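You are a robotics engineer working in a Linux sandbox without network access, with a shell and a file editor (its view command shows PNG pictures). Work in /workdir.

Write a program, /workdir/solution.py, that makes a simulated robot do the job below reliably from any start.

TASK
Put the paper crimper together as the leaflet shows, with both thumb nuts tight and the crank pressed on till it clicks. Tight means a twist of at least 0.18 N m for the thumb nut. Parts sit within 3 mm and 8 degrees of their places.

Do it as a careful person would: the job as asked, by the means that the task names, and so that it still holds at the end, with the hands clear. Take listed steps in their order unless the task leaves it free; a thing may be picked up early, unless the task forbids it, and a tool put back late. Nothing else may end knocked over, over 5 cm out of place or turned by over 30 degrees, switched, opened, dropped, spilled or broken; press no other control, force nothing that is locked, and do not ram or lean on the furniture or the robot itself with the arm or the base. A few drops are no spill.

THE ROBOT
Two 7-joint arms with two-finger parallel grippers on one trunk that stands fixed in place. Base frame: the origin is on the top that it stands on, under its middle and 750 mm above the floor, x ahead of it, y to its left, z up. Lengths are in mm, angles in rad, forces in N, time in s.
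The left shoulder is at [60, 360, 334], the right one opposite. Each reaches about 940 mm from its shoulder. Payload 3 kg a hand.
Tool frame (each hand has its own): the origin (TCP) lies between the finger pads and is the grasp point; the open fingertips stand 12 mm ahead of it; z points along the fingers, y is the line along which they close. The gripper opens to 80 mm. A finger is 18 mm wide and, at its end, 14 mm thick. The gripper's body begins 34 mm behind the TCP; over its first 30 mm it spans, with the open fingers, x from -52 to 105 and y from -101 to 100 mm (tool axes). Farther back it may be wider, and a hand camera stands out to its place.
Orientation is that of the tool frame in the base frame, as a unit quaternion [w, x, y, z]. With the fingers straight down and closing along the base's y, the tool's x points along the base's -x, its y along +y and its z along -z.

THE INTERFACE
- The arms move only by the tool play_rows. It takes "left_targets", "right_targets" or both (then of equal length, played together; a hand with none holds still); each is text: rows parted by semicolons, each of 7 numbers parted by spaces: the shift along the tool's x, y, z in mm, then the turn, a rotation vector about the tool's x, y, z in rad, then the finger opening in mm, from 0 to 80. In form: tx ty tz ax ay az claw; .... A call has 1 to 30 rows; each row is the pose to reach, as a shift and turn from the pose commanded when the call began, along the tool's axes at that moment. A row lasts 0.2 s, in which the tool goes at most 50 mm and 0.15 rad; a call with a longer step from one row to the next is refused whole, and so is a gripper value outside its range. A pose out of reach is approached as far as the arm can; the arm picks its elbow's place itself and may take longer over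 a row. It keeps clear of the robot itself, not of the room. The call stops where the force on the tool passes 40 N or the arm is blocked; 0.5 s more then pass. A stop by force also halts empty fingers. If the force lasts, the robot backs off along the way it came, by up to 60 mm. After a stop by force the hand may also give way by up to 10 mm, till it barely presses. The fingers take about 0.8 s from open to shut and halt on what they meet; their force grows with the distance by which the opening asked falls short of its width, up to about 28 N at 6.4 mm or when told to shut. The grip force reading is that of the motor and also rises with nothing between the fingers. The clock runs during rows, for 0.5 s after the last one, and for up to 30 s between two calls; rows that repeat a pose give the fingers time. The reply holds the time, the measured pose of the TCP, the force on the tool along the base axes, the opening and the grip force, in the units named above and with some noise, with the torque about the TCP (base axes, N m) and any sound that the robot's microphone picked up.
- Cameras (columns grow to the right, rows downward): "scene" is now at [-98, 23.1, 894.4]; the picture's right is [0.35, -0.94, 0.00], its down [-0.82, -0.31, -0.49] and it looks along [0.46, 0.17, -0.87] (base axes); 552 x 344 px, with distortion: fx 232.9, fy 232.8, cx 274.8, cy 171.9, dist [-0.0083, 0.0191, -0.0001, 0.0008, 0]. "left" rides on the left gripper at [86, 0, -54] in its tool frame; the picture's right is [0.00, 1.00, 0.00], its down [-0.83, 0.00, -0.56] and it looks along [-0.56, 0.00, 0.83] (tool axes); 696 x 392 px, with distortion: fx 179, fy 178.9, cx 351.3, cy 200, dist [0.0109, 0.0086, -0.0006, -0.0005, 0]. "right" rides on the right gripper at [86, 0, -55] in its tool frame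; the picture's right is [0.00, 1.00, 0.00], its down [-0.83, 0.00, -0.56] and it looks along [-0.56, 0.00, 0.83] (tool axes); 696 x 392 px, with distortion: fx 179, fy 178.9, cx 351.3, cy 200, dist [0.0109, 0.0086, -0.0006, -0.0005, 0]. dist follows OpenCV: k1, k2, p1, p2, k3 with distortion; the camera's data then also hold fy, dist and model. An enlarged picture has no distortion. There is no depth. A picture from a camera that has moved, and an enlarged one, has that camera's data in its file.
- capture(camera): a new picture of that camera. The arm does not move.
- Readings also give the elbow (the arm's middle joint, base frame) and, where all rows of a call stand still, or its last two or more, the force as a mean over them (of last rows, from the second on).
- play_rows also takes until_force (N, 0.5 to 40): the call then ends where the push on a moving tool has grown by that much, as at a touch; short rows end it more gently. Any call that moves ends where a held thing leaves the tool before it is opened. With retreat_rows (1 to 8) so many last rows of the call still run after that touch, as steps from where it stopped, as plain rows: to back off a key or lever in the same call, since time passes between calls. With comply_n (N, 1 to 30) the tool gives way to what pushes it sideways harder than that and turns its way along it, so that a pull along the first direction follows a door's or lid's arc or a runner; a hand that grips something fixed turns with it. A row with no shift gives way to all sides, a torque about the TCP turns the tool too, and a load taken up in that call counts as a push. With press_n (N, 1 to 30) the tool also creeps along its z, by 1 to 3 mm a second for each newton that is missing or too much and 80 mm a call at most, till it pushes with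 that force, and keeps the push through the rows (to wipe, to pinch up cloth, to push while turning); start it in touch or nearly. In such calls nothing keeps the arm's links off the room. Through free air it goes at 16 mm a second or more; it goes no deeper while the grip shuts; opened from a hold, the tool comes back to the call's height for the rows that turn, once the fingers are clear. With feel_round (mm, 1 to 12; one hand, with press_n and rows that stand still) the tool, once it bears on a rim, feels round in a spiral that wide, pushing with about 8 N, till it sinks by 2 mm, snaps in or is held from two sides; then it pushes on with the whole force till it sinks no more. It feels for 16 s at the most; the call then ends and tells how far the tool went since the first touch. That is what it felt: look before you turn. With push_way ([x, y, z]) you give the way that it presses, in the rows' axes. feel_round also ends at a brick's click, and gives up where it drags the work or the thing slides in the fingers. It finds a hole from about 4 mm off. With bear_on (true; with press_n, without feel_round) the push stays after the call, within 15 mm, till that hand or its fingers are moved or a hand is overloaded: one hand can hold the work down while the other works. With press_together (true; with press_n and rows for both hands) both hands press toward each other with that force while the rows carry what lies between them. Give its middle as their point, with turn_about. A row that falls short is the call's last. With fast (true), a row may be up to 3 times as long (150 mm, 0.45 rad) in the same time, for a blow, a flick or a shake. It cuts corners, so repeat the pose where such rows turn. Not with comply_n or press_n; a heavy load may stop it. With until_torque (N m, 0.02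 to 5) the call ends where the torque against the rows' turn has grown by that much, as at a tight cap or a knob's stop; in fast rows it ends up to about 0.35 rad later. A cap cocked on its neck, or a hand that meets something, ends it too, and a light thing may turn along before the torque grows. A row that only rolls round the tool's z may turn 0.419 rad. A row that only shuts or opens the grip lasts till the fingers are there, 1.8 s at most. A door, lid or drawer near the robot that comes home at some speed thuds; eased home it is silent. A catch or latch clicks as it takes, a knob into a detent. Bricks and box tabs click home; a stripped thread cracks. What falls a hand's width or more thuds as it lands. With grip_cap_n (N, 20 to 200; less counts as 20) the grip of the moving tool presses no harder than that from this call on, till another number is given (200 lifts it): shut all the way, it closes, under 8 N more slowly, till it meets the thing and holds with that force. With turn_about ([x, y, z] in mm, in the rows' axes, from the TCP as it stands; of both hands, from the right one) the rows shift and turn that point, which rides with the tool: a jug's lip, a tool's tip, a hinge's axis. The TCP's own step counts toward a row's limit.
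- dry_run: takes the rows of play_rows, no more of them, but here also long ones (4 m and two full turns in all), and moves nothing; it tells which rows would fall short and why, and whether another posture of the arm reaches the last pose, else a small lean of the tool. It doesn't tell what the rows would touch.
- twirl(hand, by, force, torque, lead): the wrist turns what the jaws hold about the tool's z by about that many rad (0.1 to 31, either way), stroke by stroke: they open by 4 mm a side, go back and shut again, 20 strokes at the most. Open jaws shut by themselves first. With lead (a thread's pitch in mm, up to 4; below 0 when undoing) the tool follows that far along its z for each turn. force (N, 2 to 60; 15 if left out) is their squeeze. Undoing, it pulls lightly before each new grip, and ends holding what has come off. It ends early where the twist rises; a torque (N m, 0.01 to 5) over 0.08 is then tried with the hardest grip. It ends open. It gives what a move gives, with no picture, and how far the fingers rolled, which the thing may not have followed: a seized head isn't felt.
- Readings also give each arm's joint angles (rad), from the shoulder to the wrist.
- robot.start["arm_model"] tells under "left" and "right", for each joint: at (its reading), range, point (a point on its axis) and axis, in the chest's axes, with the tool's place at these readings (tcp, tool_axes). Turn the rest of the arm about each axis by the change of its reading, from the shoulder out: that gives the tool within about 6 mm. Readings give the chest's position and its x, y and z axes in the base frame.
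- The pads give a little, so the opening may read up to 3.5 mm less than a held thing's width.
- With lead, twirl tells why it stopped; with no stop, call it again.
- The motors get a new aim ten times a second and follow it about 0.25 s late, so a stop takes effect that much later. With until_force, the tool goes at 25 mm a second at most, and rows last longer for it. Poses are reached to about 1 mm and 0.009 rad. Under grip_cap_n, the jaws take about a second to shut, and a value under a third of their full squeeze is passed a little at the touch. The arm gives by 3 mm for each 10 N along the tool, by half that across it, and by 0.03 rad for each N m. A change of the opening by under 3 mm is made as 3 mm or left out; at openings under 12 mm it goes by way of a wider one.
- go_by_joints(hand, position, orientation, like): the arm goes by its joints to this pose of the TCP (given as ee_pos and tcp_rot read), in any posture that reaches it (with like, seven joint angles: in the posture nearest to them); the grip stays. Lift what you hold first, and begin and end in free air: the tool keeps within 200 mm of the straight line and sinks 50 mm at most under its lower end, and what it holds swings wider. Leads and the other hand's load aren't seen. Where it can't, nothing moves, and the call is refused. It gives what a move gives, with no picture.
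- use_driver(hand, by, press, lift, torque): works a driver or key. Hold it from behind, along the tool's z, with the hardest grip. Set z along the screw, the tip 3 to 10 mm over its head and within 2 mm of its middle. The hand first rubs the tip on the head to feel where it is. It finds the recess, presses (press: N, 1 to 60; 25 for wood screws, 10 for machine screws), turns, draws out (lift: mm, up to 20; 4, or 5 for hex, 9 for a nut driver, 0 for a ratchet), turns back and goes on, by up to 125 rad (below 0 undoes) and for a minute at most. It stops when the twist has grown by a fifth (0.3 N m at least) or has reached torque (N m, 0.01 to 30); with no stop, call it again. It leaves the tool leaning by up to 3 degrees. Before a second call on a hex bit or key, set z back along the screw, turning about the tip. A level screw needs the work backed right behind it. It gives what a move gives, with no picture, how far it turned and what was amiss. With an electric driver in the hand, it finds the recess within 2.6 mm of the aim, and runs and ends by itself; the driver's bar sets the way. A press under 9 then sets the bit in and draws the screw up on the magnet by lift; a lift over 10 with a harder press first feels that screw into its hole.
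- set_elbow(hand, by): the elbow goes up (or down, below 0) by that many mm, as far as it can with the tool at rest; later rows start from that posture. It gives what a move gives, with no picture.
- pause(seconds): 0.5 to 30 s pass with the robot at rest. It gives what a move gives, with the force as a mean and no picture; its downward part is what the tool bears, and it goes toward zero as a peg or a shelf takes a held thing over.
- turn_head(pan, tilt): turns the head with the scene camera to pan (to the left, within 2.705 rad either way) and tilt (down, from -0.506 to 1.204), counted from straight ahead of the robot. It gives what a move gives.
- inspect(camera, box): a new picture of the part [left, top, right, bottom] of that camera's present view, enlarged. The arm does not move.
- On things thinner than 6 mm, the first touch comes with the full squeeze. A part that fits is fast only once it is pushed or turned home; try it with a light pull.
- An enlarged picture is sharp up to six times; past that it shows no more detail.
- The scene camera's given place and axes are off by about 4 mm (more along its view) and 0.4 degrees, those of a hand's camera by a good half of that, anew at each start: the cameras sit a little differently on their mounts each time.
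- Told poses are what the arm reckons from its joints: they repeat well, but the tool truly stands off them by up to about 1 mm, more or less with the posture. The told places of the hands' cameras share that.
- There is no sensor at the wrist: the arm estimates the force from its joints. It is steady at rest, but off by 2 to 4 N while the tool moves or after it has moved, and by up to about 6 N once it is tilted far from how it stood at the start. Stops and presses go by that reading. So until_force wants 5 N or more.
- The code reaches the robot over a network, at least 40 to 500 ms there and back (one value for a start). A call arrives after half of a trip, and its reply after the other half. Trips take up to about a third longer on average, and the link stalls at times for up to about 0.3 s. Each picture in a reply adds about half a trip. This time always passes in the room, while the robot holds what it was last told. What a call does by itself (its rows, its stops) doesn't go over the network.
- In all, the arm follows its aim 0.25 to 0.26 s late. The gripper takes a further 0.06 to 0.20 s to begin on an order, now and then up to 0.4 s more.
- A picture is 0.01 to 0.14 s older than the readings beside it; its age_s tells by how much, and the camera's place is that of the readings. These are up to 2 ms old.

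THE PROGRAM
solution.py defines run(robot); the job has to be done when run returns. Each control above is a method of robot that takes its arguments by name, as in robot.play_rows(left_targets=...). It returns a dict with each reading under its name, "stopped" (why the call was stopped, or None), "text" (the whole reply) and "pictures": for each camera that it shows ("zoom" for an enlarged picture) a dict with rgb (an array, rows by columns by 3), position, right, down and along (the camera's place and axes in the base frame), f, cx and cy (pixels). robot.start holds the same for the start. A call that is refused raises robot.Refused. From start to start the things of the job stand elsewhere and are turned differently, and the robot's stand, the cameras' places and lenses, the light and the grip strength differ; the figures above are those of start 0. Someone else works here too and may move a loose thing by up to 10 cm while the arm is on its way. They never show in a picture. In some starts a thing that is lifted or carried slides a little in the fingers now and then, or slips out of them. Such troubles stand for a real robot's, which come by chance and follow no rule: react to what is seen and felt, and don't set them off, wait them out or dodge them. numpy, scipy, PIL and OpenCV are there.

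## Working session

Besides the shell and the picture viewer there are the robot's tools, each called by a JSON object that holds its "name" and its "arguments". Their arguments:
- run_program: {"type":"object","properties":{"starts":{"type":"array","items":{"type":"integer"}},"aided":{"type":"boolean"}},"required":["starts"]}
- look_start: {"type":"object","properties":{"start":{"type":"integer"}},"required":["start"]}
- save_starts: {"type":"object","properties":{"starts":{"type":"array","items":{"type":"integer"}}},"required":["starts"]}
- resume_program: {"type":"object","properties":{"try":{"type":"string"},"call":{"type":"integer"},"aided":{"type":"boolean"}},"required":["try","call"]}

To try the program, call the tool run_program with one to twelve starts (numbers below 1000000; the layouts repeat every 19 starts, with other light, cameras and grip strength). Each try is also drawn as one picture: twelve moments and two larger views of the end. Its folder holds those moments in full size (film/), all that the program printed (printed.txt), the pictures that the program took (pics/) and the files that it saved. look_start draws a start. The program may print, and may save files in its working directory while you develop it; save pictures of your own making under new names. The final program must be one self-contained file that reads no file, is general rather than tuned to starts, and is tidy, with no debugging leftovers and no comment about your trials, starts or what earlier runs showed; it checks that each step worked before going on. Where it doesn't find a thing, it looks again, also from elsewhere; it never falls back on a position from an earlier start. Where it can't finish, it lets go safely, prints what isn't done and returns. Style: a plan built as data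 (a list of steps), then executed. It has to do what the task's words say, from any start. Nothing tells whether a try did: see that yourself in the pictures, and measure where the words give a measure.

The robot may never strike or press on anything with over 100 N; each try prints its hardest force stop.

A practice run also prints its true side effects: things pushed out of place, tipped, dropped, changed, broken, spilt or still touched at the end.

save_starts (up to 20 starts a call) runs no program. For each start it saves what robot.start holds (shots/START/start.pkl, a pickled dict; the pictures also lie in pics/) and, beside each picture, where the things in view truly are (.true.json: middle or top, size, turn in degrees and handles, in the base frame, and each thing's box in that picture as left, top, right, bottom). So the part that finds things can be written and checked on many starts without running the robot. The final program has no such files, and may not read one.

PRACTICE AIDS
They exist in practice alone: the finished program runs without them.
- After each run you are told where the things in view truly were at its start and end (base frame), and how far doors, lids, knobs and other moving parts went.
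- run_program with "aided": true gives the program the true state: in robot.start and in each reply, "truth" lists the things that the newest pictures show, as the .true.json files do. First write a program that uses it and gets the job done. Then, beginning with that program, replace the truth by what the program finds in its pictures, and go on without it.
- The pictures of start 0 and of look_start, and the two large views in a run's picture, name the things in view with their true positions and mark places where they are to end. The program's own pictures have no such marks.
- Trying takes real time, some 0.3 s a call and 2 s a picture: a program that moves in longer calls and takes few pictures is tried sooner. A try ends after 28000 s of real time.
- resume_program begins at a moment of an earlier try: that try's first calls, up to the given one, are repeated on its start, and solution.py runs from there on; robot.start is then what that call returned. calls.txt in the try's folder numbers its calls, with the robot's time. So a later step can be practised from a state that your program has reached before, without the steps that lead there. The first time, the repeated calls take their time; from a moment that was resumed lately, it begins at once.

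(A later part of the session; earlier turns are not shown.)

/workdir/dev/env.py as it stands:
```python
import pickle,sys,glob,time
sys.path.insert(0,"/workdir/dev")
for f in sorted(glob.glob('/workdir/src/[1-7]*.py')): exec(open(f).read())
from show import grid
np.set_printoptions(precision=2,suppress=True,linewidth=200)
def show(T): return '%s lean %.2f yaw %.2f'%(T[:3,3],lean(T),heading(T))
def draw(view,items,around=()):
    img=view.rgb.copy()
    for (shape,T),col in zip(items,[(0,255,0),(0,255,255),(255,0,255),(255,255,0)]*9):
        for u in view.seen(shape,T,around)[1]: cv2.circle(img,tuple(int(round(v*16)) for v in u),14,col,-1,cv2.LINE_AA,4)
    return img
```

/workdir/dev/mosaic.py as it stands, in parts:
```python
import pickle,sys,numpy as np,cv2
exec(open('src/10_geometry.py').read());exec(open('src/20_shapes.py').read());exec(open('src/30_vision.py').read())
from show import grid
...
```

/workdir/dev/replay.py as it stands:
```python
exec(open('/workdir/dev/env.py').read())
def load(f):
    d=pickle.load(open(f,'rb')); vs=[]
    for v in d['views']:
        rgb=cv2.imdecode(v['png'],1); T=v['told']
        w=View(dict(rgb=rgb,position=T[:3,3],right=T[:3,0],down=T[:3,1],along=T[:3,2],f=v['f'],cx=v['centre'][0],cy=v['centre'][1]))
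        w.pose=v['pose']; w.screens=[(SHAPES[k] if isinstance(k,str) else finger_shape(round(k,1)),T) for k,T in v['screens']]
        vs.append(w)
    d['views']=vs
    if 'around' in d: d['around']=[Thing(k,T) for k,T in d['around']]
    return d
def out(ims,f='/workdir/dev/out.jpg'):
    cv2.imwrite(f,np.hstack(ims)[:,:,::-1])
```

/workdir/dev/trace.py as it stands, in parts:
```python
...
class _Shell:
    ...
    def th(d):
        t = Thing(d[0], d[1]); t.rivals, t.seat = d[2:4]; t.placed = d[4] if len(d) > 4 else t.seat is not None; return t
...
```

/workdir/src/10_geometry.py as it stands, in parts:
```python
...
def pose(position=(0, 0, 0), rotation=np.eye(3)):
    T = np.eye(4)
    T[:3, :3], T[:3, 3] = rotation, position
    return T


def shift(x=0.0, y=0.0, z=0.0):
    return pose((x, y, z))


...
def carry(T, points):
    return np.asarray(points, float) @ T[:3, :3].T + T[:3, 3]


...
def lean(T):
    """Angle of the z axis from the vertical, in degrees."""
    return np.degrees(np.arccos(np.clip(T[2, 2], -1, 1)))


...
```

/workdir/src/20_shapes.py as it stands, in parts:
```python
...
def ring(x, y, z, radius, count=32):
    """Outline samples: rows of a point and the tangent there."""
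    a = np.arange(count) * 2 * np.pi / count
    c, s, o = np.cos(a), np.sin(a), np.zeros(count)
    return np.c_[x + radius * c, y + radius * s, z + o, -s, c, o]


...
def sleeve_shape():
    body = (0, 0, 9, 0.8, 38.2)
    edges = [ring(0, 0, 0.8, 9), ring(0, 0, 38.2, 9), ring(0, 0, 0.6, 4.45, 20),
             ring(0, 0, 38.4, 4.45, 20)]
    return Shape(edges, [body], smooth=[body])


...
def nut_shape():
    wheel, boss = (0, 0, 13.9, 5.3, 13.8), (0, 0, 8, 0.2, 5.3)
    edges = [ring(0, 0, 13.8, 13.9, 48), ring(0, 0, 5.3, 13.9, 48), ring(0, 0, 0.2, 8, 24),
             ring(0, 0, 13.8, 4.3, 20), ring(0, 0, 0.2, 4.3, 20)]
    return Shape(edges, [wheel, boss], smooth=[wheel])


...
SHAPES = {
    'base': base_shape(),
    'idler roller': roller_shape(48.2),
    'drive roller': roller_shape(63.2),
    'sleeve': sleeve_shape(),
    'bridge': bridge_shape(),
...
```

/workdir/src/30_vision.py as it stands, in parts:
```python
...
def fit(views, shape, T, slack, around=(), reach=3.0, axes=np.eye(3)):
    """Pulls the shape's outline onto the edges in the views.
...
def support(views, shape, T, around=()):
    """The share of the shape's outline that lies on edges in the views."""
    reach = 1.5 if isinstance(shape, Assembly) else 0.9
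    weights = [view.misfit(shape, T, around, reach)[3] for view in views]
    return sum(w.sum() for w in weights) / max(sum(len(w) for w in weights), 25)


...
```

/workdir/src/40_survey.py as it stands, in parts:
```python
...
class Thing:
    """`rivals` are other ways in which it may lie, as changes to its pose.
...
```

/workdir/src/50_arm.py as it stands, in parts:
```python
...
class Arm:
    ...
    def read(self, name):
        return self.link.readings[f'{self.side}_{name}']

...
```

```bash
cd /workdir && cat > dev/t16.py <<'EOF'
exec(open('/workdir/dev/replay.py').read())
res={}
for f in sorted(glob.glob('runs/03*_start*/o*_held.pkl')+glob.glob('runs/029_start*/o*_held.pkl')):
    d=load(f); v=d['views'][0]; sh=SHAPES[d['kind']]; B=d['before']; axes=d['tool'][:3,:3]
    c=[fit([v],sh,shift(z=-s)@B,[4,.5,4,1,10,5],reach=5,axes=axes) for s in (0,3,6)]
    T=max(c,key=lambda T:support([v],sh,T)); m=carry(T,sh.middle)-carry(B,sh.middle); los=carry(B,sh.middle)-v.pose[:3,3]; dist=norm(los); los/=dist
    ac=np.cross(axes[:,1],los)
    res.setdefault(d['kind'],[]).append((f[5:-9],m@los,m@ac,m@axes[:,1],support([v],sh,T),dist,np.degrees(np.arccos(-axes[2,2])),m@axes))
for k,r in res.items():
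    print(k)
    for x in r: print('   %s along %.1f across %.1f y %.1f sup %.2f dist %.0f pitch %.0f'%x[:7],x[7].round(1))
    print('  median',np.median([x[1:5] for x in r],0))
EOF
python3 dev/t16.py
```

```text
idler roller
   029_start0/o012 along -0.5 across 2.9 y 0.6 sup 0.85 dist 112 pitch 27 [2.3 0.6 1.9]
   029_start1/o013 along -1.7 across -0.3 y -0.9 sup 0.81 dist 111 pitch 0 [ 1.1 -0.9 -1.3]
   029_start2/o013 along -0.9 across -1.1 y -0.4 sup 0.86 dist 105 pitch 0 [ 0.1 -0.4 -1.4]
   031_start12/o006 along -0.1 across -0.9 y -1.0 sup 0.80 dist 108 pitch 0 [-0.5 -1.  -0.8]
   031_start13/o006 along 1.5 across 2.6 y 0.2 sup 0.78 dist 110 pitch 0 [0.4 0.2 3. ]
   031_start16/o010 along -1.9 across -0.8 y 1.5 sup 0.82 dist 107 pitch 0 [ 1.   1.5 -1.8]
   031_start17/o006 along -1.1 across -0.2 y 1.0 sup 0.76 dist 105 pitch 27 [ 0.7  1.  -0.8]
   031_start3/o007 along -0.6 across -0.7 y 0.6 sup 0.82 dist 104 pitch 0 [ 0.1  0.6 -0.9]
   031_start4/o007 along -0.6 across -0.5 y -0.1 sup 0.82 dist 110 pitch 0 [ 0.2 -0.1 -0.7]
   031_start8/o007 along -3.4 across 0.2 y 1.2 sup 0.87 dist 99 pitch 18 [ 2.8  1.2 -1.9]
   031_start9/o006 along -0.4 across 0.0 y -0.4 sup 0.83 dist 105 pitch 18 [ 0.3 -0.4 -0.3]
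  median [-0.62 -0.35  0.21  0.82]
drive roller
   029_start0/o018 along -2.2 across -0.5 y 0.6 sup 0.84 dist 111 pitch 18 [ 1.4  0.6 -1.7]
   029_start1/o022 along -1.0 across 0.3 y -1.1 sup 0.80 dist 106 pitch 0 [ 1.  -1.1 -0.3]
   029_start2/o018 along -0.6 across -0.6 y -0.5 sup 0.86 dist 101 pitch 0 [ 0.2 -0.5 -0.8]
   031_start12/o012 along -0.6 across -0.5 y -1.3 sup 0.77 dist 103 pitch 0 [ 0.2 -1.3 -0.7]
   031_start13/o012 along -1.2 across -0.6 y -0.3 sup 0.73 dist 105 pitch 0 [ 0.6 -0.3 -1.2]
   031_start16/o016 along -0.8 across -2.8 y -0.3 sup 0.90 dist 104 pitch 18 [-1.  -0.3 -2.7]
   031_start17/o014 along -0.6 across -1.3 y 0.7 sup 0.81 dist 102 pitch 0 [-0.2  0.7 -1.5]
   031_start3/o013 along -1.8 across -0.4 y 0.8 sup 0.81 dist 99 pitch 0 [ 1.3  0.8 -1.3]
   031_start4/o013 along -0.5 across -0.9 y 0.0 sup 0.82 dist 105 pitch 0 [-0.1  0.  -1. ]
   031_start8/o013 along -0.2 across -0.6 y 0.6 sup 0.83 dist 97 pitch 0 [-0.2  0.6 -0.6]
   031_start9/o012 along -0.4 across -1.1 y 0.0 sup 0.78 dist 102 pitch 0 [-0.3  0.  -1.2]
  median [-0.63 -0.61  0.02  0.81]
sleeve
   029_start0/o025 along -2.2 across 0.2 y 0.1 sup 0.92 dist 117 pitch 25 [ 1.9  0.1 -1.1]
   029_start0/o030 along -2.4 across -1.0 y -0.3 sup 0.91 dist 111 pitch 0 [ 1.2 -0.3 -2.3]
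   029_start1/o027 along -3.4 across -0.6 y -0.9 sup 0.87 dist 113 pitch 0 [ 2.3 -0.9 -2.6]
   029_start1/o033 along -2.5 across -0.2 y 0.5 sup 0.89 dist 111 pitch 0 [ 1.8  0.5 -1.7]
   029_start2/o023 along -2.0 across -0.2 y -0.1 sup 0.92 dist 107 pitch 0 [ 1.5 -0.1 -1.4]
   029_start2/o028 along 4.3 across -2.8 y -0.4 sup 0.84 dist 113 pitch 78 [-5.2 -0.4  0.1]
   029_start2/o034 along -2.0 across -0.1 y 0.3 sup 0.91 dist 110 pitch 0 [ 1.6  0.3 -1.3]
   031_start12/o020 along -2.6 across -0.7 y 0.6 sup 0.87 dist 112 pitch 0 [ 1.5  0.6 -2.1]
   031_start12/o025 along -3.0 across -0.6 y 0.4 sup 0.88 dist 112 pitch 0 [ 2.   0.4 -2.4]
   031_start13/o017 along -2.3 across -0.8 y 0.1 sup 0.87 dist 112 pitch 0 [ 1.3  0.1 -2.1]
   031_start13/o023 along -3.7 across -2.0 y 0.5 sup 0.93 dist 114 pitch 90 [ 2.   0.5 -3.7]
   031_start16/o022 along -2.6 across -0.1 y -0.7 sup 0.89 dist 108 pitch 0 [ 2.  -0.7 -1.6]
   031_start16/o028 along -1.3 across -0.3 y 1.1 sup 0.87 dist 109 pitch 0 [ 0.8  1.1 -1. ]
   031_start17/o023 along -2.6 across -0.5 y 0.9 sup 0.89 dist 108 pitch 0 [ 1.8  0.9 -2. ]
   031_start17/o029 along 1.8 across 1.2 y 0.2 sup 0.53 dist 113 pitch 78 [-0.8  0.2  2. ]
   031_start3/o018 along -3.4 across -0.2 y -0.1 sup 0.84 dist 112 pitch 0 [ 2.5 -0.1 -2.3]
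   031_start3/o024 along -3.7 across 1.1 y -0.5 sup 0.92 dist 112 pitch 0 [ 3.5 -0.5 -1.4]
   031_start4/o019 along -3.2 across -0.1 y 0.1 sup 0.86 dist 104 pitch 0 [ 2.5  0.1 -2.1]
   031_start4/o024 along -2.6 across -0.6 y 0.4 sup 0.89 dist 104 pitch 0 [ 1.6  0.4 -2.1]
   031_start8/o018 along -3.0 across -0.4 y -0.4 sup 0.84 dist 109 pitch 0 [ 2.2 -0.4 -2.1]
   031_start8/o024 along -2.3 across -0.5 y -0.5 sup 0.89 dist 109 pitch 0 [ 1.6 -0.5 -1.8]
   031_start9/o017 along -2.0 across -1.2 y 0.3 sup 0.92 dist 108 pitch 0 [ 0.9  0.3 -2.2]
   031_start9/o022 along 1.1 across -0.2 y 0.5 sup 0.82 dist 114 pitch 78 [-1.   0.5  0.5]
  median [-2.47 -0.4   0.12  0.89]
bridge
   029_start0/o035 along 0.2 across -0.5 y 0.3 sup 0.73 dist 114 pitch 0 [-0.5  0.3 -0.3]
   029_start1/o038 along -1.3 across -1.0 y -0.8 sup 0.67 dist 112 pitch 0 [ 0.4 -0.8 -1.6]
   029_start2/o039 along -0.4 across -0.7 y -0.8 sup 0.73 dist 105 pitch 0 [-0.1 -0.8 -0.8]
   031_start12/o030 along -0.6 across -0.6 y -0.9 sup 0.70 dist 109 pitch 0 [ 0.1 -0.9 -0.9]
   031_start13/o028 along 0.7 across 1.8 y -0.4 sup 0.68 dist 110 pitch 0 [ 0.5 -0.4  1.8]
   031_start16/o033 along -1.9 across -0.8 y 1.2 sup 0.70 dist 108 pitch 0 [ 1.   1.2 -1.7]
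   031_start17/o034 along -0.6 across -0.2 y 0.9 sup 0.67 dist 106 pitch 0 [ 0.3  0.9 -0.5]
   031_start3/o029 along -1.2 across -0.6 y 0.4 sup 0.77 dist 104 pitch 0 [ 0.6  0.4 -1.2]
   031_start4/o029 along -0.2 across -0.3 y -0.1 sup 0.72 dist 110 pitch 0 [ 0.  -0.1 -0.3]
   031_start8/o029 along -1.2 across -0.3 y 0.5 sup 0.69 dist 101 pitch 0 [ 0.8  0.5 -0.9]
   031_start9/o027 along -1.8 across -1.0 y 0.2 sup 0.53 dist 106 pitch 0 [ 0.8  0.2 -1.8]
  median [-0.61 -0.63  0.19  0.7 ]
thumb nut
   029_start0/o041 along -3.5 across -0.7 y -0.0 sup 0.83 dist 114 pitch 0 [ 2.3 -0.  -2.7]
   029_start0/o050 along -2.6 across -0.7 y -0.3 sup 0.81 dist 109 pitch 0 [ 1.6 -0.3 -2.1]
   029_start1/o044 along -2.8 across -0.6 y -0.3 sup 0.83 dist 110 pitch 0 [ 1.9 -0.3 -2.2]
   029_start1/o049 along -3.2 across -0.4 y -1.1 sup 0.82 dist 110 pitch 0 [ 2.3 -1.1 -2.3]
   029_start1/o059 along -2.7 across -1.0 y 0.6 sup 0.80 dist 109 pitch 0 [ 1.6  0.6 -2.5]
   029_start2/o044 along -3.7 across -0.6 y 0.5 sup 0.84 dist 107 pitch 0 [ 2.7  0.5 -2.6]
   029_start2/o053 along -3.7 across -1.4 y 0.5 sup 0.85 dist 108 pitch 0 [ 2.1  0.5 -3.4]
   031_start12/o035 along -3.7 across -0.2 y -0.7 sup 0.79 dist 109 pitch 0 [ 2.8 -0.7 -2.4]
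   031_start12/o044 along -1.1 across -0.9 y -0.1 sup 0.71 dist 110 pitch 18 [ 0.3 -0.1 -1.4]
   031_start13/o034 along -1.4 across 0.9 y -0.1 sup 0.87 dist 110 pitch 0 [ 1.6 -0.1 -0.1]
   031_start13/o045 along -3.5 across -1.1 y -0.5 sup 0.84 dist 111 pitch 0 [ 2.2 -0.5 -3. ]
   031_start16/o039 along -3.7 across 0.9 y -0.1 sup 0.85 dist 107 pitch 0 [ 3.5 -0.1 -1.4]
   031_start16/o051 along 0.8 across 3.1 y 0.3 sup 0.66 dist 109 pitch 78 [1.2 0.3 3. ]
   031_start17/o039 along -4.0 across 0.3 y 0.4 sup 0.73 dist 107 pitch 18 [ 3.4  0.4 -2.1]
   031_start17/o049 along -1.6 across -1.2 y -0.0 sup 0.39 dist 108 pitch 18 [ 0.6 -0.  -1.9]
   031_start3/o034 along -3.2 across -1.8 y 0.5 sup 0.84 dist 110 pitch 0 [ 1.4  0.5 -3.4]
   031_start3/o036 along -1.3 across -0.1 y -0.1 sup 0.80 dist 107 pitch 0 [ 1.  -0.1 -0.8]
   031_start3/o038 along -0.9 across 0.1 y -0.6 sup 0.65 dist 105 pitch 7 [ 0.8 -0.6 -0.5]
   031_start3/o040 along -1.9 across -0.4 y -0.1 sup 0.67 dist 106 pitch 7 [ 1.3 -0.1 -1.5]
   031_start4/o034 along -3.3 across -0.8 y 0.6 sup 0.81 dist 102 pitch 0 [ 2.2  0.6 -2.6]
   031_start4/o043 along -4.3 across -1.1 y 0.4 sup 0.84 dist 101 pitch 0 [ 2.8  0.4 -3.5]
   031_start8/o034 along -3.7 across -0.1 y 0.9 sup 0.79 dist 100 pitch 0 [ 2.9  0.9 -2.2]
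   031_start8/o043 along -1.5 across -0.1 y -0.4 sup 0.67 dist 107 pitch 18 [ 1.2 -0.4 -0.9]
   031_start9/o032 along -3.6 across -0.7 y -0.2 sup 0.79 dist 110 pitch 0 [ 2.5 -0.2 -2.7]
   031_start9/o042 along -3.9 across -0.9 y 0.6 sup 0.80 dist 108 pitch 0 [ 2.6  0.6 -2.9]
  median [-3.19 -0.56 -0.05  0.8 ]
crank
   029_start0/o059 along 2.2 across 0.3 y 0.7 sup 0.64 dist 106 pitch 75 [-1.5  0.7  1.6]
   029_start1/o068 along -2.1 across 0.8 y 0.5 sup 0.67 dist 108 pitch 75 [ 2.1  0.5 -0.7]
   029_start2/o062 along -1.5 across 1.0 y -0.9 sup 0.77 dist 108 pitch 65 [ 1.8 -0.9 -0.1]
   031_start12/o053 along -1.4 across -1.1 y -0.8 sup 0.72 dist 125 pitch 65 [ 0.4 -0.8 -1.7]
   031_start13/o054 along -0.6 across -0.3 y 0.4 sup 0.66 dist 110 pitch 75 [ 0.3  0.4 -0.7]
   031_start16/o060 along 0.0 across 1.5 y -0.4 sup 0.58 dist 120 pitch 78 [ 0.8 -0.4  1.4]
   031_start17/o058 along -1.9 across 0.1 y -0.6 sup 0.65 dist 120 pitch 78 [ 1.6 -0.6 -0.9]
   031_start4/o053 along -1.7 across -0.1 y -0.3 sup 0.75 dist 96 pitch 75 [ 1.2 -0.3 -1.3]
   031_start8/o052 along -2.1 across 1.1 y 0.3 sup 0.76 dist 105 pitch 60 [ 2.3  0.3 -0.6]
   031_start9/o051 along -1.9 across 1.5 y -0.7 sup 0.76 dist 108 pitch 65 [ 2.4 -0.7  0.1]
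  median [-1.63  0.57 -0.38  0.69]
```

```bash
cd /workdir && for s in 4 8 9 12 13 16 17; do echo == $s; grep -E "^(STEP| SETBACK|   REFUSED|   refused)|feel_ro|out of reach|heard|stopped in" runs/031_start$s/trace.txt | grep -v "until_t" | sed -E 's/(left_ta|right_t)=//; s/ rows \.\./r /; s/like=\[[^]]*\] positio=\[[^]]*\]//; s/-> [lr] //; s/ +/ /g; s/ play//; s/the commanded pose.*//; s/the force on the tool changed by as much as was asked/TOUCH/; s/push_wa=\[[^]]*\]//; s/the (left|right) tool went since the first touch/went/; s/stopped in row//; s/^STEP ([0-9]+).*/S\1/' | cut -c1-210 | tr '\n' '~' | sed -E 's/~S/ S/g' | tr '~' '\n'; done
```

```text
== 4
S0 S1 S2 S3 S4 S5
 133 t174 22r 0.09 -0.04 52.51 0 -0 0 0 until_f=10 [306.4, 96.0, 95.6] F [0.9, 1.9, 0.6] Tz -0.07 w 16.4 [" 4 (left hand): TOUCH; 
 134 t180 2r 0 0 0 0 0 0 0 press_n=9  feel_ro=1 [306.2, 95.2, 48.6] F [1.1, 0.9, 0.3] Tz -0.03 w 16.4 ['went: [-0.1, -0.9, -47.0]', ' 2 (left hand): it sank and bears again, or is held from two sides;  S6
 166 t213 9r 0.06 0.01 10 -0 0 0 0 until_f=10 [303.0, -34.5, 107.6] F [1.0, 0.1, 1.8] Tz 0.1 w 17.1 [" 6 (left hand): TOUCH; 
 167 t217 2r 0 0 0 0 0 0 0 press_n=9  feel_ro=2.5 [303.2, -32.4, 94.8] F [2.1, 0.4, 1.0] Tz 0.05 w 17.1 ['went: [0.0, 2.5, -12.7]', ' 2 (left hand): it sank and bears again, or is held from two sides; 
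 168 t222 20r 0.18 0.21 48.73 -0.01 -0.01 -0 0 until_f=10 [302.9, -32.3, 48.3] F [1.0, -0.1, 2.2] Tz 0.05 w 17.1 [" 20 (left hand): TOUCH;  S7
 206 t274 8r -0.16 -0.02 17.91 -0 -0 0 0 until_f=10 [304.2, 32.9, 72.3] F [-0.4, 0.5, 0.8] Tz 0.11 w 27.3 [" 8 (right hand): TOUCH;  S8
 243 t323 6r 0 -0.03 7.17 -0 0 -0 0 until_f=10 [308.0, 94.6, 90.8] F [-0.5, 2.0, 0.9] Tz 0.05 w 26.6 [" 5 (left hand): TOUCH; 
 244 t330 2r 0 0 0 0 0 0 0 press_n=9  feel_ro=2.5 [305.6, 96.6, 86.3] F [-0.8, -1.3, 1.7] Tz 0.13 w 25.5 ['went: [-2.7, 2.0, -4.4]', ' 2 (left hand): it sank and bears again, or is held from two sides; 
 246 t338 2r 0 0 0 0 0 0 0 press_n=9  feel_ro=2.5 [302.8, 97.3, 85.4] F [-0.3, -0.9, 1.4] Tz 0.01 w 25.5 ['went: [-2.7, 0.8, -0.9]', ' 2 (left hand): it sank and bears again, or is held from two sides;  S9 S10
 408 t562 7r 0.02 -0.02 7.25 0 -0 0 0 until_f=10 [305.2, -32.2, 90.0] F [0.8, 2.5, 1.5] Tz 0.0 w 26.9 [" 6 (left hand): TOUCH; 
 409 t568 2r 0 0 0 0 0 0 0 press_n=9  feel_ro=2.5 [305.0, -30.4, 85.0] F [0.2, 0.3, -1.3] Tz 0.1 w 26.9 ['went: [-0.4, 1.8, -4.7]', ' 2 (left hand): it sank and bears again, or is held from two sides;  S11 S12 S13
 555 t780 25r 0 0 19.34 0 0 -0 0 until_f=33 [306.0, 12.3, 104.2] F [-0.3, -1.0, 4.0] Tz 0.03 w 0.0 ['heard: snap', " 24 (left hand): TOUCH;  S14 S15
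== 8
S0 S1 S2 S3
 74 t106 9r 3.02 -0.02 9.53 -0 0 0 0 until_f=10 [311.8, 16.1, 69.6] F [-2.2, 0.1, 2.5] Tz -0.13 w 45.8 [" 8 (right hand): TOUCH; 
 75 t111 2r 0 0 0 0 0 0 0 press_n=9  feel_ro=2.5 [309.6, 17.7, 51.6] F [-2.3, 0.6, 2.8] Tz -0.04 w 45.8 ['went: [-2.3, 1.3, -18.0]', ' 2 (right hand): it sank and bears again, or is held from two sides;  S4 S5 S6 S7 S8 S9 S10
 refused go_by_joints {'hand': 'right', 'like': [-2.55, -0.2, 0.0, 2.15, 0.0, 1.6, 0.0], 'position': [-275.17, -585.22, 368.3]} go_by_joints was refused: it found no way there; nothing moved
 refused go_by_joints {'hand': 'left', 'like': [1.26, 0.72, -0.01, 1.59, 0.0, 0.83, 0.73], 'position': [278.25, -301.58, 108.85]} go_by_joints was refused: it found no way there; nothing moved
 refused go_by_joints {'hand': 'right', 'like': [-0.9, -0.6, 0.0, 2.42, 0.0, 1.32, 0.0], 'position': [290.46, -650.1, 418.45]} go_by_joints was refused: it found no way there; nothing moved
 refused go_by_joints {'hand': 'left', 'like': [1.27, 1.05, 0.03, 0.95, -0.09, 1.42, -0.22], 'position': [279.83, -332.11, 109.22]} go_by_joints was refused: it found no way there; nothing moved
 368 t544 7r 2.3 0 7.18 0 0 0 0 until_f=10 [317.2, -69.4, 85.9] F [-0.2, 1.4, 0.7] Tz 0.03 w 27.0 [" 7 (left hand): TOUCH;  S11 S12 S13
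 493 t731 24r -0 0 18.86 -0 0 -0 0 until_f=33 [314.7, -28.5, 103.6] F [-1.3, 1.3, 1.9] Tz 0.0 w 0.0 ['heard: snap', " 23 (left hand): TOUCH;  S14 S15
== 9
S0 S1 S2 S3 S4 S5
 130 t158 9r 0.07 0.04 10 0 -0 0 0 until_f=10 [311.7, 110.4, 107.5] F [-0.4, -0.7, 0.1] Tz -0.05 w 17.5 [" 6 (right hand): TOUCH; 
 131 t167 2r 0 0 0 0 0 0 0 press_n=9  feel_ro=2.5 [311.3, 108.3, 48.2] F [-1.5, 0.5, 0.7] Tz -0.14 w 17.5 ['went: [-0.8, -2.2, -59.2]', ' 2 (right hand): it sank and bears again, or is held from two sides;  S6 S7
 207 t278 6r 0.14 0.14 14.99 0 -0 -0 0 until_f=10 [310.3, 45.6, 75.4] F [0.2, -0.1, -1.8] Tz -0.04 w 27.6 [" 6 (right hand): TOUCH; 
 208 t296 2r 0 0 0 0 0 0 0 press_n=9  feel_ro=1 [310.2, 45.8, 68.0] F [-4.2, -3.8, 5.5] Tz 0.33 w 27.6 ['went: [0.1, 0.0, -0.6]'] S8
 245 t346 7r -0.26 -0.01 7.36 -0 -0 0 0 until_f=10 [310.5, 106.0, 92.3] F [-1.3, 1.2, 1.1] Tz -0.18 w 26.9 [" 6 (left hand): TOUCH; 
 246 t353 2r 0 0 0 0 0 0 0 press_n=9  feel_ro=2.5 [310.7, 107.9, 87.0] F [1.2, 0.7, 0.6] Tz -0.12 w 26.7 ['went: [0.2, 1.8, -4.9]', ' 2 (left hand): it sank and bears again, or is held from two sides;  S9 S10
 353 t519 7r 0.22 0.01 7.65 -0 -0 0 0 until_f=10 [310.3, -20.6, 89.9] F [0.5, 0.2, -0.5] Tz -0.22 w 25.3 [" 5 (left hand): TOUCH; 
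 354 t525 2r 0 0 0 0 0 0 0 press_n=9  feel_ro=2.5 [307.6, -19.4, 85.3] F [-0.4, 0.2, -0.6] Tz 0.04 w 25.3 ['went: [-2.8, 1.2, -4.9]', ' 2 (left hand): it sank and bears again, or is held from two sides;  S11 S12
 475 t691 9r 9.03 0.45 4.27 -0 -0 -0 0 until_f=10 [293.9, 11.4, 107.3] F [-0.7, 0.2, -0.9] Tz 0.02 w 49.9 [" 7 (left hand): TOUCH; 
 476 t697 2r 0 0 0 0 0 0 0 press_n=9  feel_ro=2.5 [296.5, 8.7, 94.0] F [-0.6, 1.0, 0.0] Tz -0.02 w 49.9 ['went: [2.5, -2.8, -13.2]', ' 2 (left hand): it sank and bears again, or is held from two sides;  S13
 493 t718 25r -0 0 19.54 -0 0 0 0 until_f=33 [307.8, 24.5, 103.9] F [-0.2, 0.8, 1.6] Tz -0.18 w 0.0 ['heard: snap', " 23 (left hand): TOUCH;  S14 S15
== 12
S0 S1 S2 S3 S4 S5
 136 t218 9r 0.06 -0 10 0 -0 0 0 until_f=10 [315.2, 101.7, 107.0] F [0.2, -0.3, -0.5] Tz 0.14 w 17.0 [" 4 (left hand): TOUCH; 
 137 t226 2r 0 0 0 0 0 0 0 press_n=9  feel_ro=2.5 [314.6, 103.8, 47.7] F [0.7, -1.8, -0.2] Tz 0.15 w 16.7 ['went: [-0.6, 2.2, -59.2]', ' 2 (left hand): it sank and bears again, or is held from two sides;  S6
 169 t267 9r 0.03 0.02 10 0 -0 -0 0 until_f=10 [315.4, -26.9, 106.9] F [-0.7, -2.1, 1.9] Tz 0.04 w 17.3 [" 6 (left hand): TOUCH; 
 170 t275 2r 0 0 0 0 0 0 0 press_n=9  feel_ro=2.5 [314.7, -24.5, 47.7] F [-0.1, -0.6, 0.1] Tz -0.02 w 17.3 ['went: [-0.8, 2.6, -59.2]', ' 2 (left hand): it sank and bears again, or is held from two sides;  S7 S8 S9 S10 S11 S12 S13
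 482 t799 24r 0 0 18.97 -0 0 -0 0 until_f=33 [316.2, 18.1, 103.8] F [-0.9, -0.3, 2.9] Tz 0.03 w 0.0 ['heard: snap', " 24 (left hand): TOUCH;  S14 S15
== 13
S0 S1 S2 S3 S4
 97 t127 12r -0.13 -0.09 29.25 0 -0 -0 0 until_f=10 [265.5, -31.4, 49.3] F [-0.7, -1.1, 0.4] Tz 0.14 w 45.8 [" 12 (right hand): TOUCH;  S5 S6
 refused go_by_joints {'hand': 'left', 'like': [0.78, 0.12, 0.08, 2.62, -2.44, -0.38, -2.08], 'position': [170.63, 68.7, 122.1]} go_by_joints was refused: it found no way there; nothing moved
 refused go_by_joints {'hand': 'right', 'like': [0.34, 0.37, -0.05, 2.78, 1.6, 1.59, -0.0], 'position': [266.94, -83.7, 126.12]} go_by_joints was refused: it found no way there; nothing moved
 201 t309 9r -10 -0.24 0.02 0 -0 -0 0 until_f=10 [266.1, -82.8, 103.6] F [1.2, 1.9, 0.0] Tz 0.27 w 15.8 [" 5 (right hand): TOUCH; 
 202 t317 2r 0 0 0 0 0 0 0 press_n=9  feel_ro=2.5 [266.1, -79.7, 91.4] F [0.6, 2.1, 1.4] Tz 0.14 w 15.8 ['went: [0.2, 3.0, -12.1]', ' 2 (right hand): it sank and bears again, or is held from two sides; 
 203 t318 2r -4.23 -0.12 0.32 -0 -0.01 -0 0 until_f=10 [266.0, -79.6, 91.4] F [1.1, 1.9, 0.2] Tz 0.17 w 15.8 [" 2 (right hand): TOUCH; 
 204 t322 2r 0 0 0 0 0 0 0 press_n=9  feel_ro=1 [266.4, -78.9, 71.3] F [1.3, 2.2, 0.5] Tz 0.26 w 15.8 ['went: [0.5, 0.6, -20.0]', ' 2 (right hand): it sank and bears again, or is held from two sides;  S7 S8
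 276 t415 6r -0.02 0.03 7.17 -0 -0 -0 0 until_f=10 [265.2, 53.0, 92.2] F [-0.6, 0.1, 0.3] Tz 0.19 w 25.2 [" 3 (left hand): TOUCH; 
 277 t422 2r 0 0 0 0 0 0 0 press_n=9  feel_ro=2.5 [264.7, 55.4, 87.1] F [0.0, 0.1, 1.9] Tz 0.26 w 25.2 ['went: [-0.3, 2.5, -4.8]', ' 2 (left hand): it sank and bears again, or is held from two sides;  S9 S10
 SETBACK the thumb nut is not where it was seen
 403 t620 7r 0.18 0.05 7.23 0 0 0 0 until_f=10 [266.8, -75.0, 90.2] F [0.5, -0.4, 0.5] Tz 0.03 w 25.2 [" 6 (left hand): TOUCH; 
 404 t626 2r 0 0 0 0 0 0 0 press_n=9  feel_ro=2.5 [264.5, -73.4, 85.2] F [-0.7, -0.9, 0.6] Tz -0.09 w 25.2 ['went: [-2.2, 1.6, -4.9]', ' 2 (left hand): it sank and bears again, or is held from two sides;  S11 S12
 refused go_by_joints {'hand': 'left', 'like': [1.37, 0.71, -0.02, 1.62, 0.02, 0.81, -1.28], 'position': [213.73, -314.35, 107.81]} go_by_joints was refused: it found no way there; nothing moved S13
 529 t802 24r -0 -0 18.81 0 0 -0 0 until_f=33 [265.1, -30.8, 103.5] F [0.2, -0.5, 2.7] Tz -0.09 w 0.0 ['heard: snap', " 23 (left hand): TOUCH;  S14 S15
== 16
S0 S1 S2 S3
 refused go_by_joints {'hand': 'right', 'like': [1.17, 0.72, 0.21, 1.3, -0.2, 1.18, -1.63], 'position': [250.0, 344.98, 219.66]} go_by_joints was refused: it found no way there; nothing moved
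 refused go_by_joints {'hand': 'right', 'like': [1.09, 0.98, 0.41, 1.16, -0.38, 1.07, -2.15], 'position': [229.83, 384.21, 123.77]} go_by_joints was refused: it found no way there; nothing moved
 refused go_by_joints {'hand': 'right', 'like': [0.97, 0.96, 0.64, 1.01, -0.53, 1.37, -2.17], 'position': [250.0, 375.4, 219.66]} go_by_joints was refused: it found no way there; nothing moved
 49 t77 4r 13.07 17.73 -96.23 -0.05 -0.04 -0.03 53 [245.1, 375.3, 183.6] F [-0.2, -0.9, 0.3] Tz -0.11 w 53.1 ['right hand out of reach, approached as far as the arm can: row 3 (row 3: the arm would meet the oth
 refused go_by_joints {'hand': 'right', 'like': [1.13, 0.16, -0.01, 2.55, 0.66, 0.18, -0.98], 'position': [305.78, 72.74, 136.59]} go_by_joints was refused: it found no way there; nothing moved
 59 t93 8r 175.48 78.29 -54.77 0.28 -0.01 0.78 0 [275.6, 185.5, 136.7] F [-0.8, 0.4, -2.0] Tz -0.17 w 8.7 [' 4 (right hand): the held thing left the tool; 
 SETBACK the idler roller is no longer in the hand S4
 133 t186 9r 3.05 0.03 9.52 0 0 0 0 until_f=10 [311.8, 118.1, 88.3] F [-1.0, -0.3, 1.0] Tz -0.16 w 45.8 [" 5 (right hand): TOUCH; 
 134 t192 2r 0 0 0 0 0 0 0 press_n=9  feel_ro=2.5 [311.8, 118.6, 52.8] F [-1.5, -1.0, -1.3] Tz -0.09 w 45.8 ['went: [0.0, 0.0, -35.0]', ' 2 (right hand): it sank and bears again, or is held from two sides;  S5
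 171 t242 22r 0.23 -0.03 52.68 -0 0 -0 0 until_f=10 [302.2, 32.2, 94.3] F [-1.5, 1.5, 1.5] Tz -0.15 w 17.4 [" 4 (left hand): TOUCH; 
 172 t251 2r 0 0 0 0 0 0 0 press_n=9  feel_ro=1 [302.2, 32.5, 47.2] F [-0.7, -0.5, 0.1] Tz -0.07 w 17.4 ['went: [-0.1, 0.3, -47.2]', ' 2 (left hand): it sank and bears again, or is held from two sides;  S6
 210 t304 9r 0.09 0.01 10 -0 0 -0 0 until_f=10 [316.0, 159.0, 108.2] F [-2.1, 0.5, -0.6] Tz -0.19 w 17.4 [" 7 (right hand): TOUCH; 
 211 t310 2r 0 0 0 0 0 0 0 press_n=9  feel_ro=2.5 [315.5, 158.2, 49.1] F [0.3, 1.8, 0.2] Tz -0.08 w 17.4 ['went: [-0.3, -0.8, -58.8]', ' 2 (right hand): it sank and bears again, or is held from two sides;  S7
 244 t344 6r -0.07 -0.02 14.75 -0 0 -0 0 until_f=10 [309.1, 96.3, 76.1] F [-2.1, -0.3, -0.6] Tz -0.13 w 27.5 [" 6 (right hand): TOUCH; 
 245 t352 2r 0 0 0 0 0 0 0 press_n=9  feel_ro=1 [308.8, 95.7, 67.6] F [0.3, 0.6, 0.3] Tz -0.08 w 27.5 ['went: [-0.3, -0.7, -8.3]', ' 2 (right hand): it sank and bears again, or is held from two sides;  S8
 refused go_by_joints {'hand': 'left', 'like': [1.28, 1.09, 0.02, 0.92, -0.16, 1.72, -0.22], 'position': [274.62, -263.75, 95.44]} go_by_joints was refused: it found no way there; nothing moved S9 S10
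 376 t544 4r 21.46 0 -77.39 0 -0 -0 0 [320.9, -207.2, 118.7] F [-1.1, 0.8, 1.4] Tz -0.21 w 0.0 [' 4 (left hand): the held thing left the tool; 
 SETBACK the thumb nut is no longer in the hand
 439 t635 6r -6.33 -0.11 3.31 0 -0 -0 0 until_f=10 [316.9, 170.7, 91.0] F [0.1, 2.8, 0.2] Tz 0.08 w 24.9 [" 4 (left hand): TOUCH; 
 440 t638 2r 0 0 0 0 0 0 0 press_n=9  feel_ro=2.5 [316.7, 169.2, 85.8] F [0.6, 2.0, 1.1] Tz 0.04 w 24.9 ['went: [-0.2, -1.1, -5.0]', ' 2 (left hand): it sank and bears again, or is held from two sides; 
 441 t640 2r -1.88 -0.04 1.11 0 -0.01 -0 0 until_f=10 [316.8, 169.1, 85.8] F [0.1, 1.4, 1.1] Tz 0.06 w 24.9 [" 2 (left hand): TOUCH; 
 442 t651 2r 0 0 0 0 0 0 0 press_n=9  feel_ro=2.5 [313.0, 174.5, 82.8] F [1.2, 2.3, 0.4] Tz -0.18 w 24.9 ['went: [-3.8, 5.3, -2.9]', ' 2 (left hand): it sank and bears again, or is held from two sides;  S11 S12
 551 t832 3r -6.56 0.09 2.04 -0 -0 -0 0 until_f=10 [274.4, 128.9, 107.4] F [-1.0, 1.3, 3.8] Tz -0.31 w 14.5 [" 3 (left hand): TOUCH;  S13
 571 t864 25r 0 -0 19.55 0 0 0 0 until_f=33 [308.2, 118.6, 103.6] F [-4.3, -5.3, 30.3] Tz -0.07 w 0.0 ['heard: snap'] S14 S15
== 17
S0 S1 S2 S3 S4
 SETBACK the drive roller is not where it was seen S5
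 SETBACK the sleeve is no longer in the hand
 178 t250 9r 0.04 0.05 10 0 -0 0 0 until_f=10 [304.2, 160.3, 107.3] F [0.0, 0.1, 1.8] Tz 0.01 w 17.3 [" 6 (right hand): TOUCH; 
 179 t258 2r 0 0 0 0 0 0 0 press_n=9  feel_ro=2.5 [303.1, 157.8, 48.2] F [-0.3, 0.7, 0.1] Tz 0.02 w 17.3 ['went: [-1.0, -2.0, -59.2]', ' 2 (right hand): it sank and bears again, or is held from two sides;  S6
 216 t321 9r -9.93 0.32 1.36 -0 0 -0 0 until_f=10 [310.5, 19.2, 103.2] F [-1.3, -0.2, 0.5] Tz 0.06 w 15.8 [" 6 (left hand): TOUCH; 
 217 t327 2r 0 0 0 0 0 0 0 press_n=9  feel_ro=2.5 [311.6, 18.4, 85.2] F [-0.2, 0.2, 0.6] Tz 0.1 w 15.8 ['went: [1.3, -0.6, -17.7]', ' 2 (left hand): it sank and bears again, or is held from two sides;  S7 S8 S9 S10
 402 t590 7r 2.23 0.01 6.85 0 -0 0 0 until_f=10 [311.9, 30.4, 86.2] F [-0.2, -0.6, 0.7] Tz 0.11 w 26.6 [" 7 (left hand): TOUCH; 
 403 t596 2r 0 0 0 0 0 0 0 press_n=9  feel_ro=2.5 [311.8, 30.2, 85.9] F [-0.8, 0.2, 1.5] Tz -0.2 w 26.2 ['went: [-0.1, -0.2, -0.2]', ' 2 (left hand): it sank and bears again, or is held from two sides;  S11 S12 S13
 567 t823 25r -0 0 19.27 0 0 -0 0 until_f=33 [305.2, 72.9, 103.8] F [-0.4, -1.8, 1.9] Tz 0.18 w 0.0 ['heard: snap', " 22 (left hand): TOUCH;  S14 S15
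```

```bash
cd /workdir && python3 - <<'EOF'
p='src/20_shapes.py'; s=open(p).read()
s=s.replace('''    body = (0, 0, 9, 0.8, 38.2)
    edges = [ring(0, 0, 0.8, 9), ring(0, 0, 38.2, 9), ring(0, 0, 0.6, 4.45, 20),
             ring(0, 0, 38.4, 4.45, 20)]
''','''    body = (0, 0, 9.15, 0.5, 38.5)
    edges = [ring(0, 0, 0.5, 9.15), ring(0, 0, 38.5, 9.15), ring(0, 0, 0.3, 4.5, 20),
             ring(0, 0, 38.7, 4.5, 20)]
''')
s=s.replace('''    wheel, boss = (0, 0, 13.9, 5.3, 13.8), (0, 0, 8, 0.2, 5.3)
    edges = [ring(0, 0, 13.8, 13.9, 48), ring(0, 0, 5.3, 13.9, 48), ring(0, 0, 0.2, 8, 24),
             ring(0, 0, 13.8, 4.3, 20), ring(0, 0, 0.2, 4.3, 20)]
''','''    wheel, boss = (0, 0, 14.2, 5.2, 13.9), (0, 0, 8, 0.2, 5.2)
    edges = [ring(0, 0, 13.9, 14.2, 48), ring(0, 0, 5.2, 14.2, 48), ring(0, 0, 0.2, 8, 24),
             ring(0, 0, 13.9, 4.4, 20), ring(0, 0, 0.2, 4.4, 20)]
''')
open(p,'w').write(s)
EOF
python3 dev/t16.py | awk '/^(sleeve|thumb)/{on=1} /^(bridge|crank)/{on=0} on' | cut -c1-120
cat > dev/t17.py <<'EOF'
exec(open('/workdir/dev/replay.py').read())
# table z of located upright parts
res={}
for f in sorted(glob.glob('runs/031_start*/o*.pkl')):
    if not any(k in f for k in ('nut','sleeve','roller','bridge','crank')): continue
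    d=load(f); th=Thing(d['kind'],d['after']); vs=d['views']
    if lean(th.pose)>3: continue
    s0=support(vs,*th,d['around'])
    T=fit(vs,th.shape,th.pose,[2,2,2,.01,.01,5],d['around'],1.5)
    z=T[2,3]; key=(d['kind'],min((0,6,16,18,54.5,62.5,65.5,70.5),key=lambda h:abs(h-z)))
    res.setdefault(key,[]).append((d['after'][2,3],z,support(vs,th.shape,T,d['around'])))
for k,r in sorted(res.items()): print(k,len(r),np.median(r,0),np.std(r,0))
EOF
python3 dev/t17.py
```

```text
sleeve
   029_start0/o025 along -0.5 across 0.2 y 0.1 sup 0.92 dist 117 pitch 25 [ 0.5  0.1 -0.1]
   029_start0/o030 along -0.7 across -1.0 y -0.3 sup 0.92 dist 111 pitch 0 [-0.  -0.3 -1.2]
   029_start1/o027 along -1.7 across -0.6 y -0.9 sup 0.90 dist 113 pitch 0 [ 1.  -0.9 -1.5]
   029_start1/o033 along -0.8 across -0.2 y 0.5 sup 0.89 dist 111 pitch 0 [ 0.5  0.5 -0.7]
   029_start2/o023 along -0.4 across -0.2 y -0.1 sup 0.92 dist 107 pitch 0 [ 0.2 -0.1 -0.4]
   029_start2/o028 along 6.0 across -2.8 y -0.4 sup 0.83 dist 113 pitch 78 [-6.6 -0.4  1.1]
   029_start2/o034 along -0.5 across -0.1 y 0.3 sup 0.91 dist 110 pitch 0 [ 0.3  0.3 -0.4]
   031_start12/o020 along -0.9 across -0.7 y 0.6 sup 0.87 dist 112 pitch 0 [ 0.2  0.6 -1.1]
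   031_start12/o025 along -1.4 across -0.6 y 0.4 sup 0.88 dist 112 pitch 0 [ 0.7  0.4 -1.3]
   031_start13/o017 along -0.6 across -0.8 y 0.1 sup 0.87 dist 112 pitch 0 [-0.   0.1 -1. ]
   031_start13/o023 along -2.1 across -2.0 y 0.5 sup 0.94 dist 114 pitch 90 [ 0.6  0.5 -2.8]
   031_start16/o022 along -0.9 across -0.1 y -0.7 sup 0.89 dist 108 pitch 0 [ 0.7 -0.7 -0.7]
   031_start16/o028 along 0.4 across -0.3 y 1.1 sup 0.87 dist 109 pitch 0 [-0.5  1.1 -0. ]
   031_start17/o023 along -1.1 across -0.5 y 0.9 sup 0.90 dist 108 pitch 0 [ 0.5  0.9 -1. ]
   031_start17/o029 along -0.2 across 1.9 y 0.0 sup 0.70 dist 113 pitch 78 [1.2 0.  1.5]
   031_start3/o018 along -1.7 across -0.2 y -0.1 sup 0.84 dist 112 pitch 0 [ 1.2 -0.1 -1.2]
   031_start3/o024 along -2.0 across 1.1 y -0.5 sup 0.92 dist 112 pitch 0 [ 2.2 -0.5 -0.4]
   031_start4/o019 along -1.7 across -0.1 y 0.1 sup 0.86 dist 104 pitch 0 [ 1.3  0.1 -1.1]
   031_start4/o024 along -1.0 across -0.6 y 0.4 sup 0.89 dist 104 pitch 0 [ 0.4  0.4 -1.1]
   031_start8/o018 along -1.4 across -0.4 y -0.4 sup 0.84 dist 109 pitch 0 [ 0.9 -0.4 -1.1]
   031_start8/o024 along -0.8 across -0.5 y -0.5 sup 0.88 dist 109 pitch 0 [ 0.3 -0.5 -0.9]
   031_start9/o017 along -0.4 across -1.2 y 0.3 sup 0.92 dist 108 pitch 0 [-0.4  0.3 -1.2]
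   031_start9/o022 along 3.6 across -0.2 y 0.5 sup 0.82 dist 114 pitch 78 [-3.1  0.5  1.9]
  median [-0.8  -0.41  0.1   0.89]
thumb nut
   029_start0/o041 along -1.4 across -0.8 y -0.0 sup 0.85 dist 114 pitch 0 [ 0.6 -0.  -1.5]
   029_start0/o050 along -0.6 across -0.7 y -0.4 sup 0.81 dist 109 pitch 0 [ 0.1 -0.4 -0.9]
   029_start1/o044 along -0.8 across -0.6 y -0.3 sup 0.84 dist 110 pitch 0 [ 0.3 -0.3 -1. ]
   029_start1/o049 along -1.1 across -0.5 y -1.1 sup 0.82 dist 110 pitch 0 [ 0.6 -1.1 -1. ]
   029_start1/o059 along -0.8 across -1.1 y 0.6 sup 0.82 dist 109 pitch 0 [-0.   0.6 -1.3]
   029_start2/o044 along -1.5 across -0.6 y 0.5 sup 0.85 dist 107 pitch 0 [ 0.8  0.5 -1.4]
   029_start2/o053 along -1.9 across -1.4 y 0.5 sup 0.86 dist 108 pitch 0 [ 0.6  0.5 -2.3]
   031_start12/o035 along -1.3 across -0.3 y -0.7 sup 0.81 dist 109 pitch 0 [ 0.9 -0.7 -1. ]
   031_start12/o044 along -1.2 across -0.8 y -0.1 sup 0.73 dist 110 pitch 18 [ 0.5 -0.1 -1.4]
   031_start13/o034 along 0.3 across 0.9 y -0.1 sup 0.89 dist 110 pitch 0 [ 0.3 -0.1  0.9]
   031_start13/o045 along -1.3 across -1.2 y -0.6 sup 0.85 dist 111 pitch 0 [ 0.4 -0.6 -1.7]
   031_start16/o039 along -1.7 across 0.8 y -0.1 sup 0.87 dist 107 pitch 0 [ 1.9 -0.1 -0.3]
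   031_start16/o051 along 2.9 across 3.2 y 0.3 sup 0.66 dist 109 pitch 78 [-0.5  0.3  4.3]
   031_start17/o039 along -1.6 across 0.3 y 0.5 sup 0.74 dist 107 pitch 18 [ 1.5  0.5 -0.7]
   031_start17/o049 along -1.2 across -1.7 y 0.1 sup 0.71 dist 108 pitch 18 [ 0.   0.1 -2.1]
   031_start3/o034 along -1.0 across -1.9 y 0.5 sup 0.85 dist 110 pitch 0 [-0.4  0.5 -2.1]
   031_start3/o036 along 0.1 across -0.0 y -0.1 sup 0.82 dist 107 pitch 0 [-0.1 -0.1  0.1]
   031_start3/o038 along -0.2 across 0.1 y -0.7 sup 0.68 dist 105 pitch 7 [ 0.2 -0.7 -0. ]
   031_start3/o040 along -0.6 across -0.4 y -0.0 sup 0.71 dist 105 pitch 7 [ 0.2 -0.  -0.7]
   031_start4/o034 along -1.6 across -0.9 y 0.6 sup 0.81 dist 102 pitch 0 [ 0.8  0.6 -1.7]
   031_start4/o043 along -2.2 across -1.2 y 0.4 sup 0.85 dist 101 pitch 0 [ 1.1  0.4 -2.3]
   031_start8/o034 along -3.2 across -0.1 y 0.7 sup 0.69 dist 100 pitch 0 [ 2.6  0.7 -2. ]
   031_start8/o043 along -1.2 across 0.0 y -0.4 sup 0.69 dist 107 pitch 18 [ 1.  -0.4 -0.7]
   031_start9/o032 along -1.8 across -0.7 y -0.1 sup 0.81 dist 110 pitch 0 [ 1.  -0.1 -1.7]
   031_start9/o042 along -2.6 across -0.9 y 0.6 sup 0.82 dist 108 pitch 0 [ 1.6  0.6 -2.2]
  median [-1.25 -0.61 -0.03  0.82]
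('bridge', 16) 4 [16.79 16.8   0.59] [0.23 0.23 0.06]
('bridge', 18) 16 [17.74 17.74  0.64] [0.55 0.55 0.06]
('bridge', 54.5) 8 [55.17 55.17  0.66] [0.34 0.35 0.05]
('crank', 65.5) 35 [65.47 65.41  0.56] [0.66 0.66 0.05]
('drive roller', 6) 8 [5.39 5.37 0.75] [0.24 0.28 0.25]
('drive roller', 16) 7 [16.59 16.6   0.8 ] [0.24 0.25 0.04]
('drive roller', 18) 1 [17.05 17.04  0.85] [0. 0. 0.]
('idler roller', 6) 6 [5.82 5.81 0.83] [0.48 0.49 0.06]
('idler roller', 16) 7 [16.74 16.72  0.78] [0.22 0.21 0.05]
('idler roller', 18) 1 [17.01 17.01  0.83] [0. 0. 0.]
('sleeve', 6) 15 [5.78 5.39 0.83] [0.31 0.29 0.06]
('sleeve', 16) 16 [15.6  15.46  0.8 ] [0.52 0.55 0.09]
('thumb nut', 6) 9 [4.84 4.58 0.79] [0.32 0.31 0.05]
('thumb nut', 62.5) 14 [62.53 62.27  0.67] [0.32 0.33 0.05]
('thumb nut', 70.5) 28 [70.06 69.76  0.71] [0.33 0.32 0.07]
```

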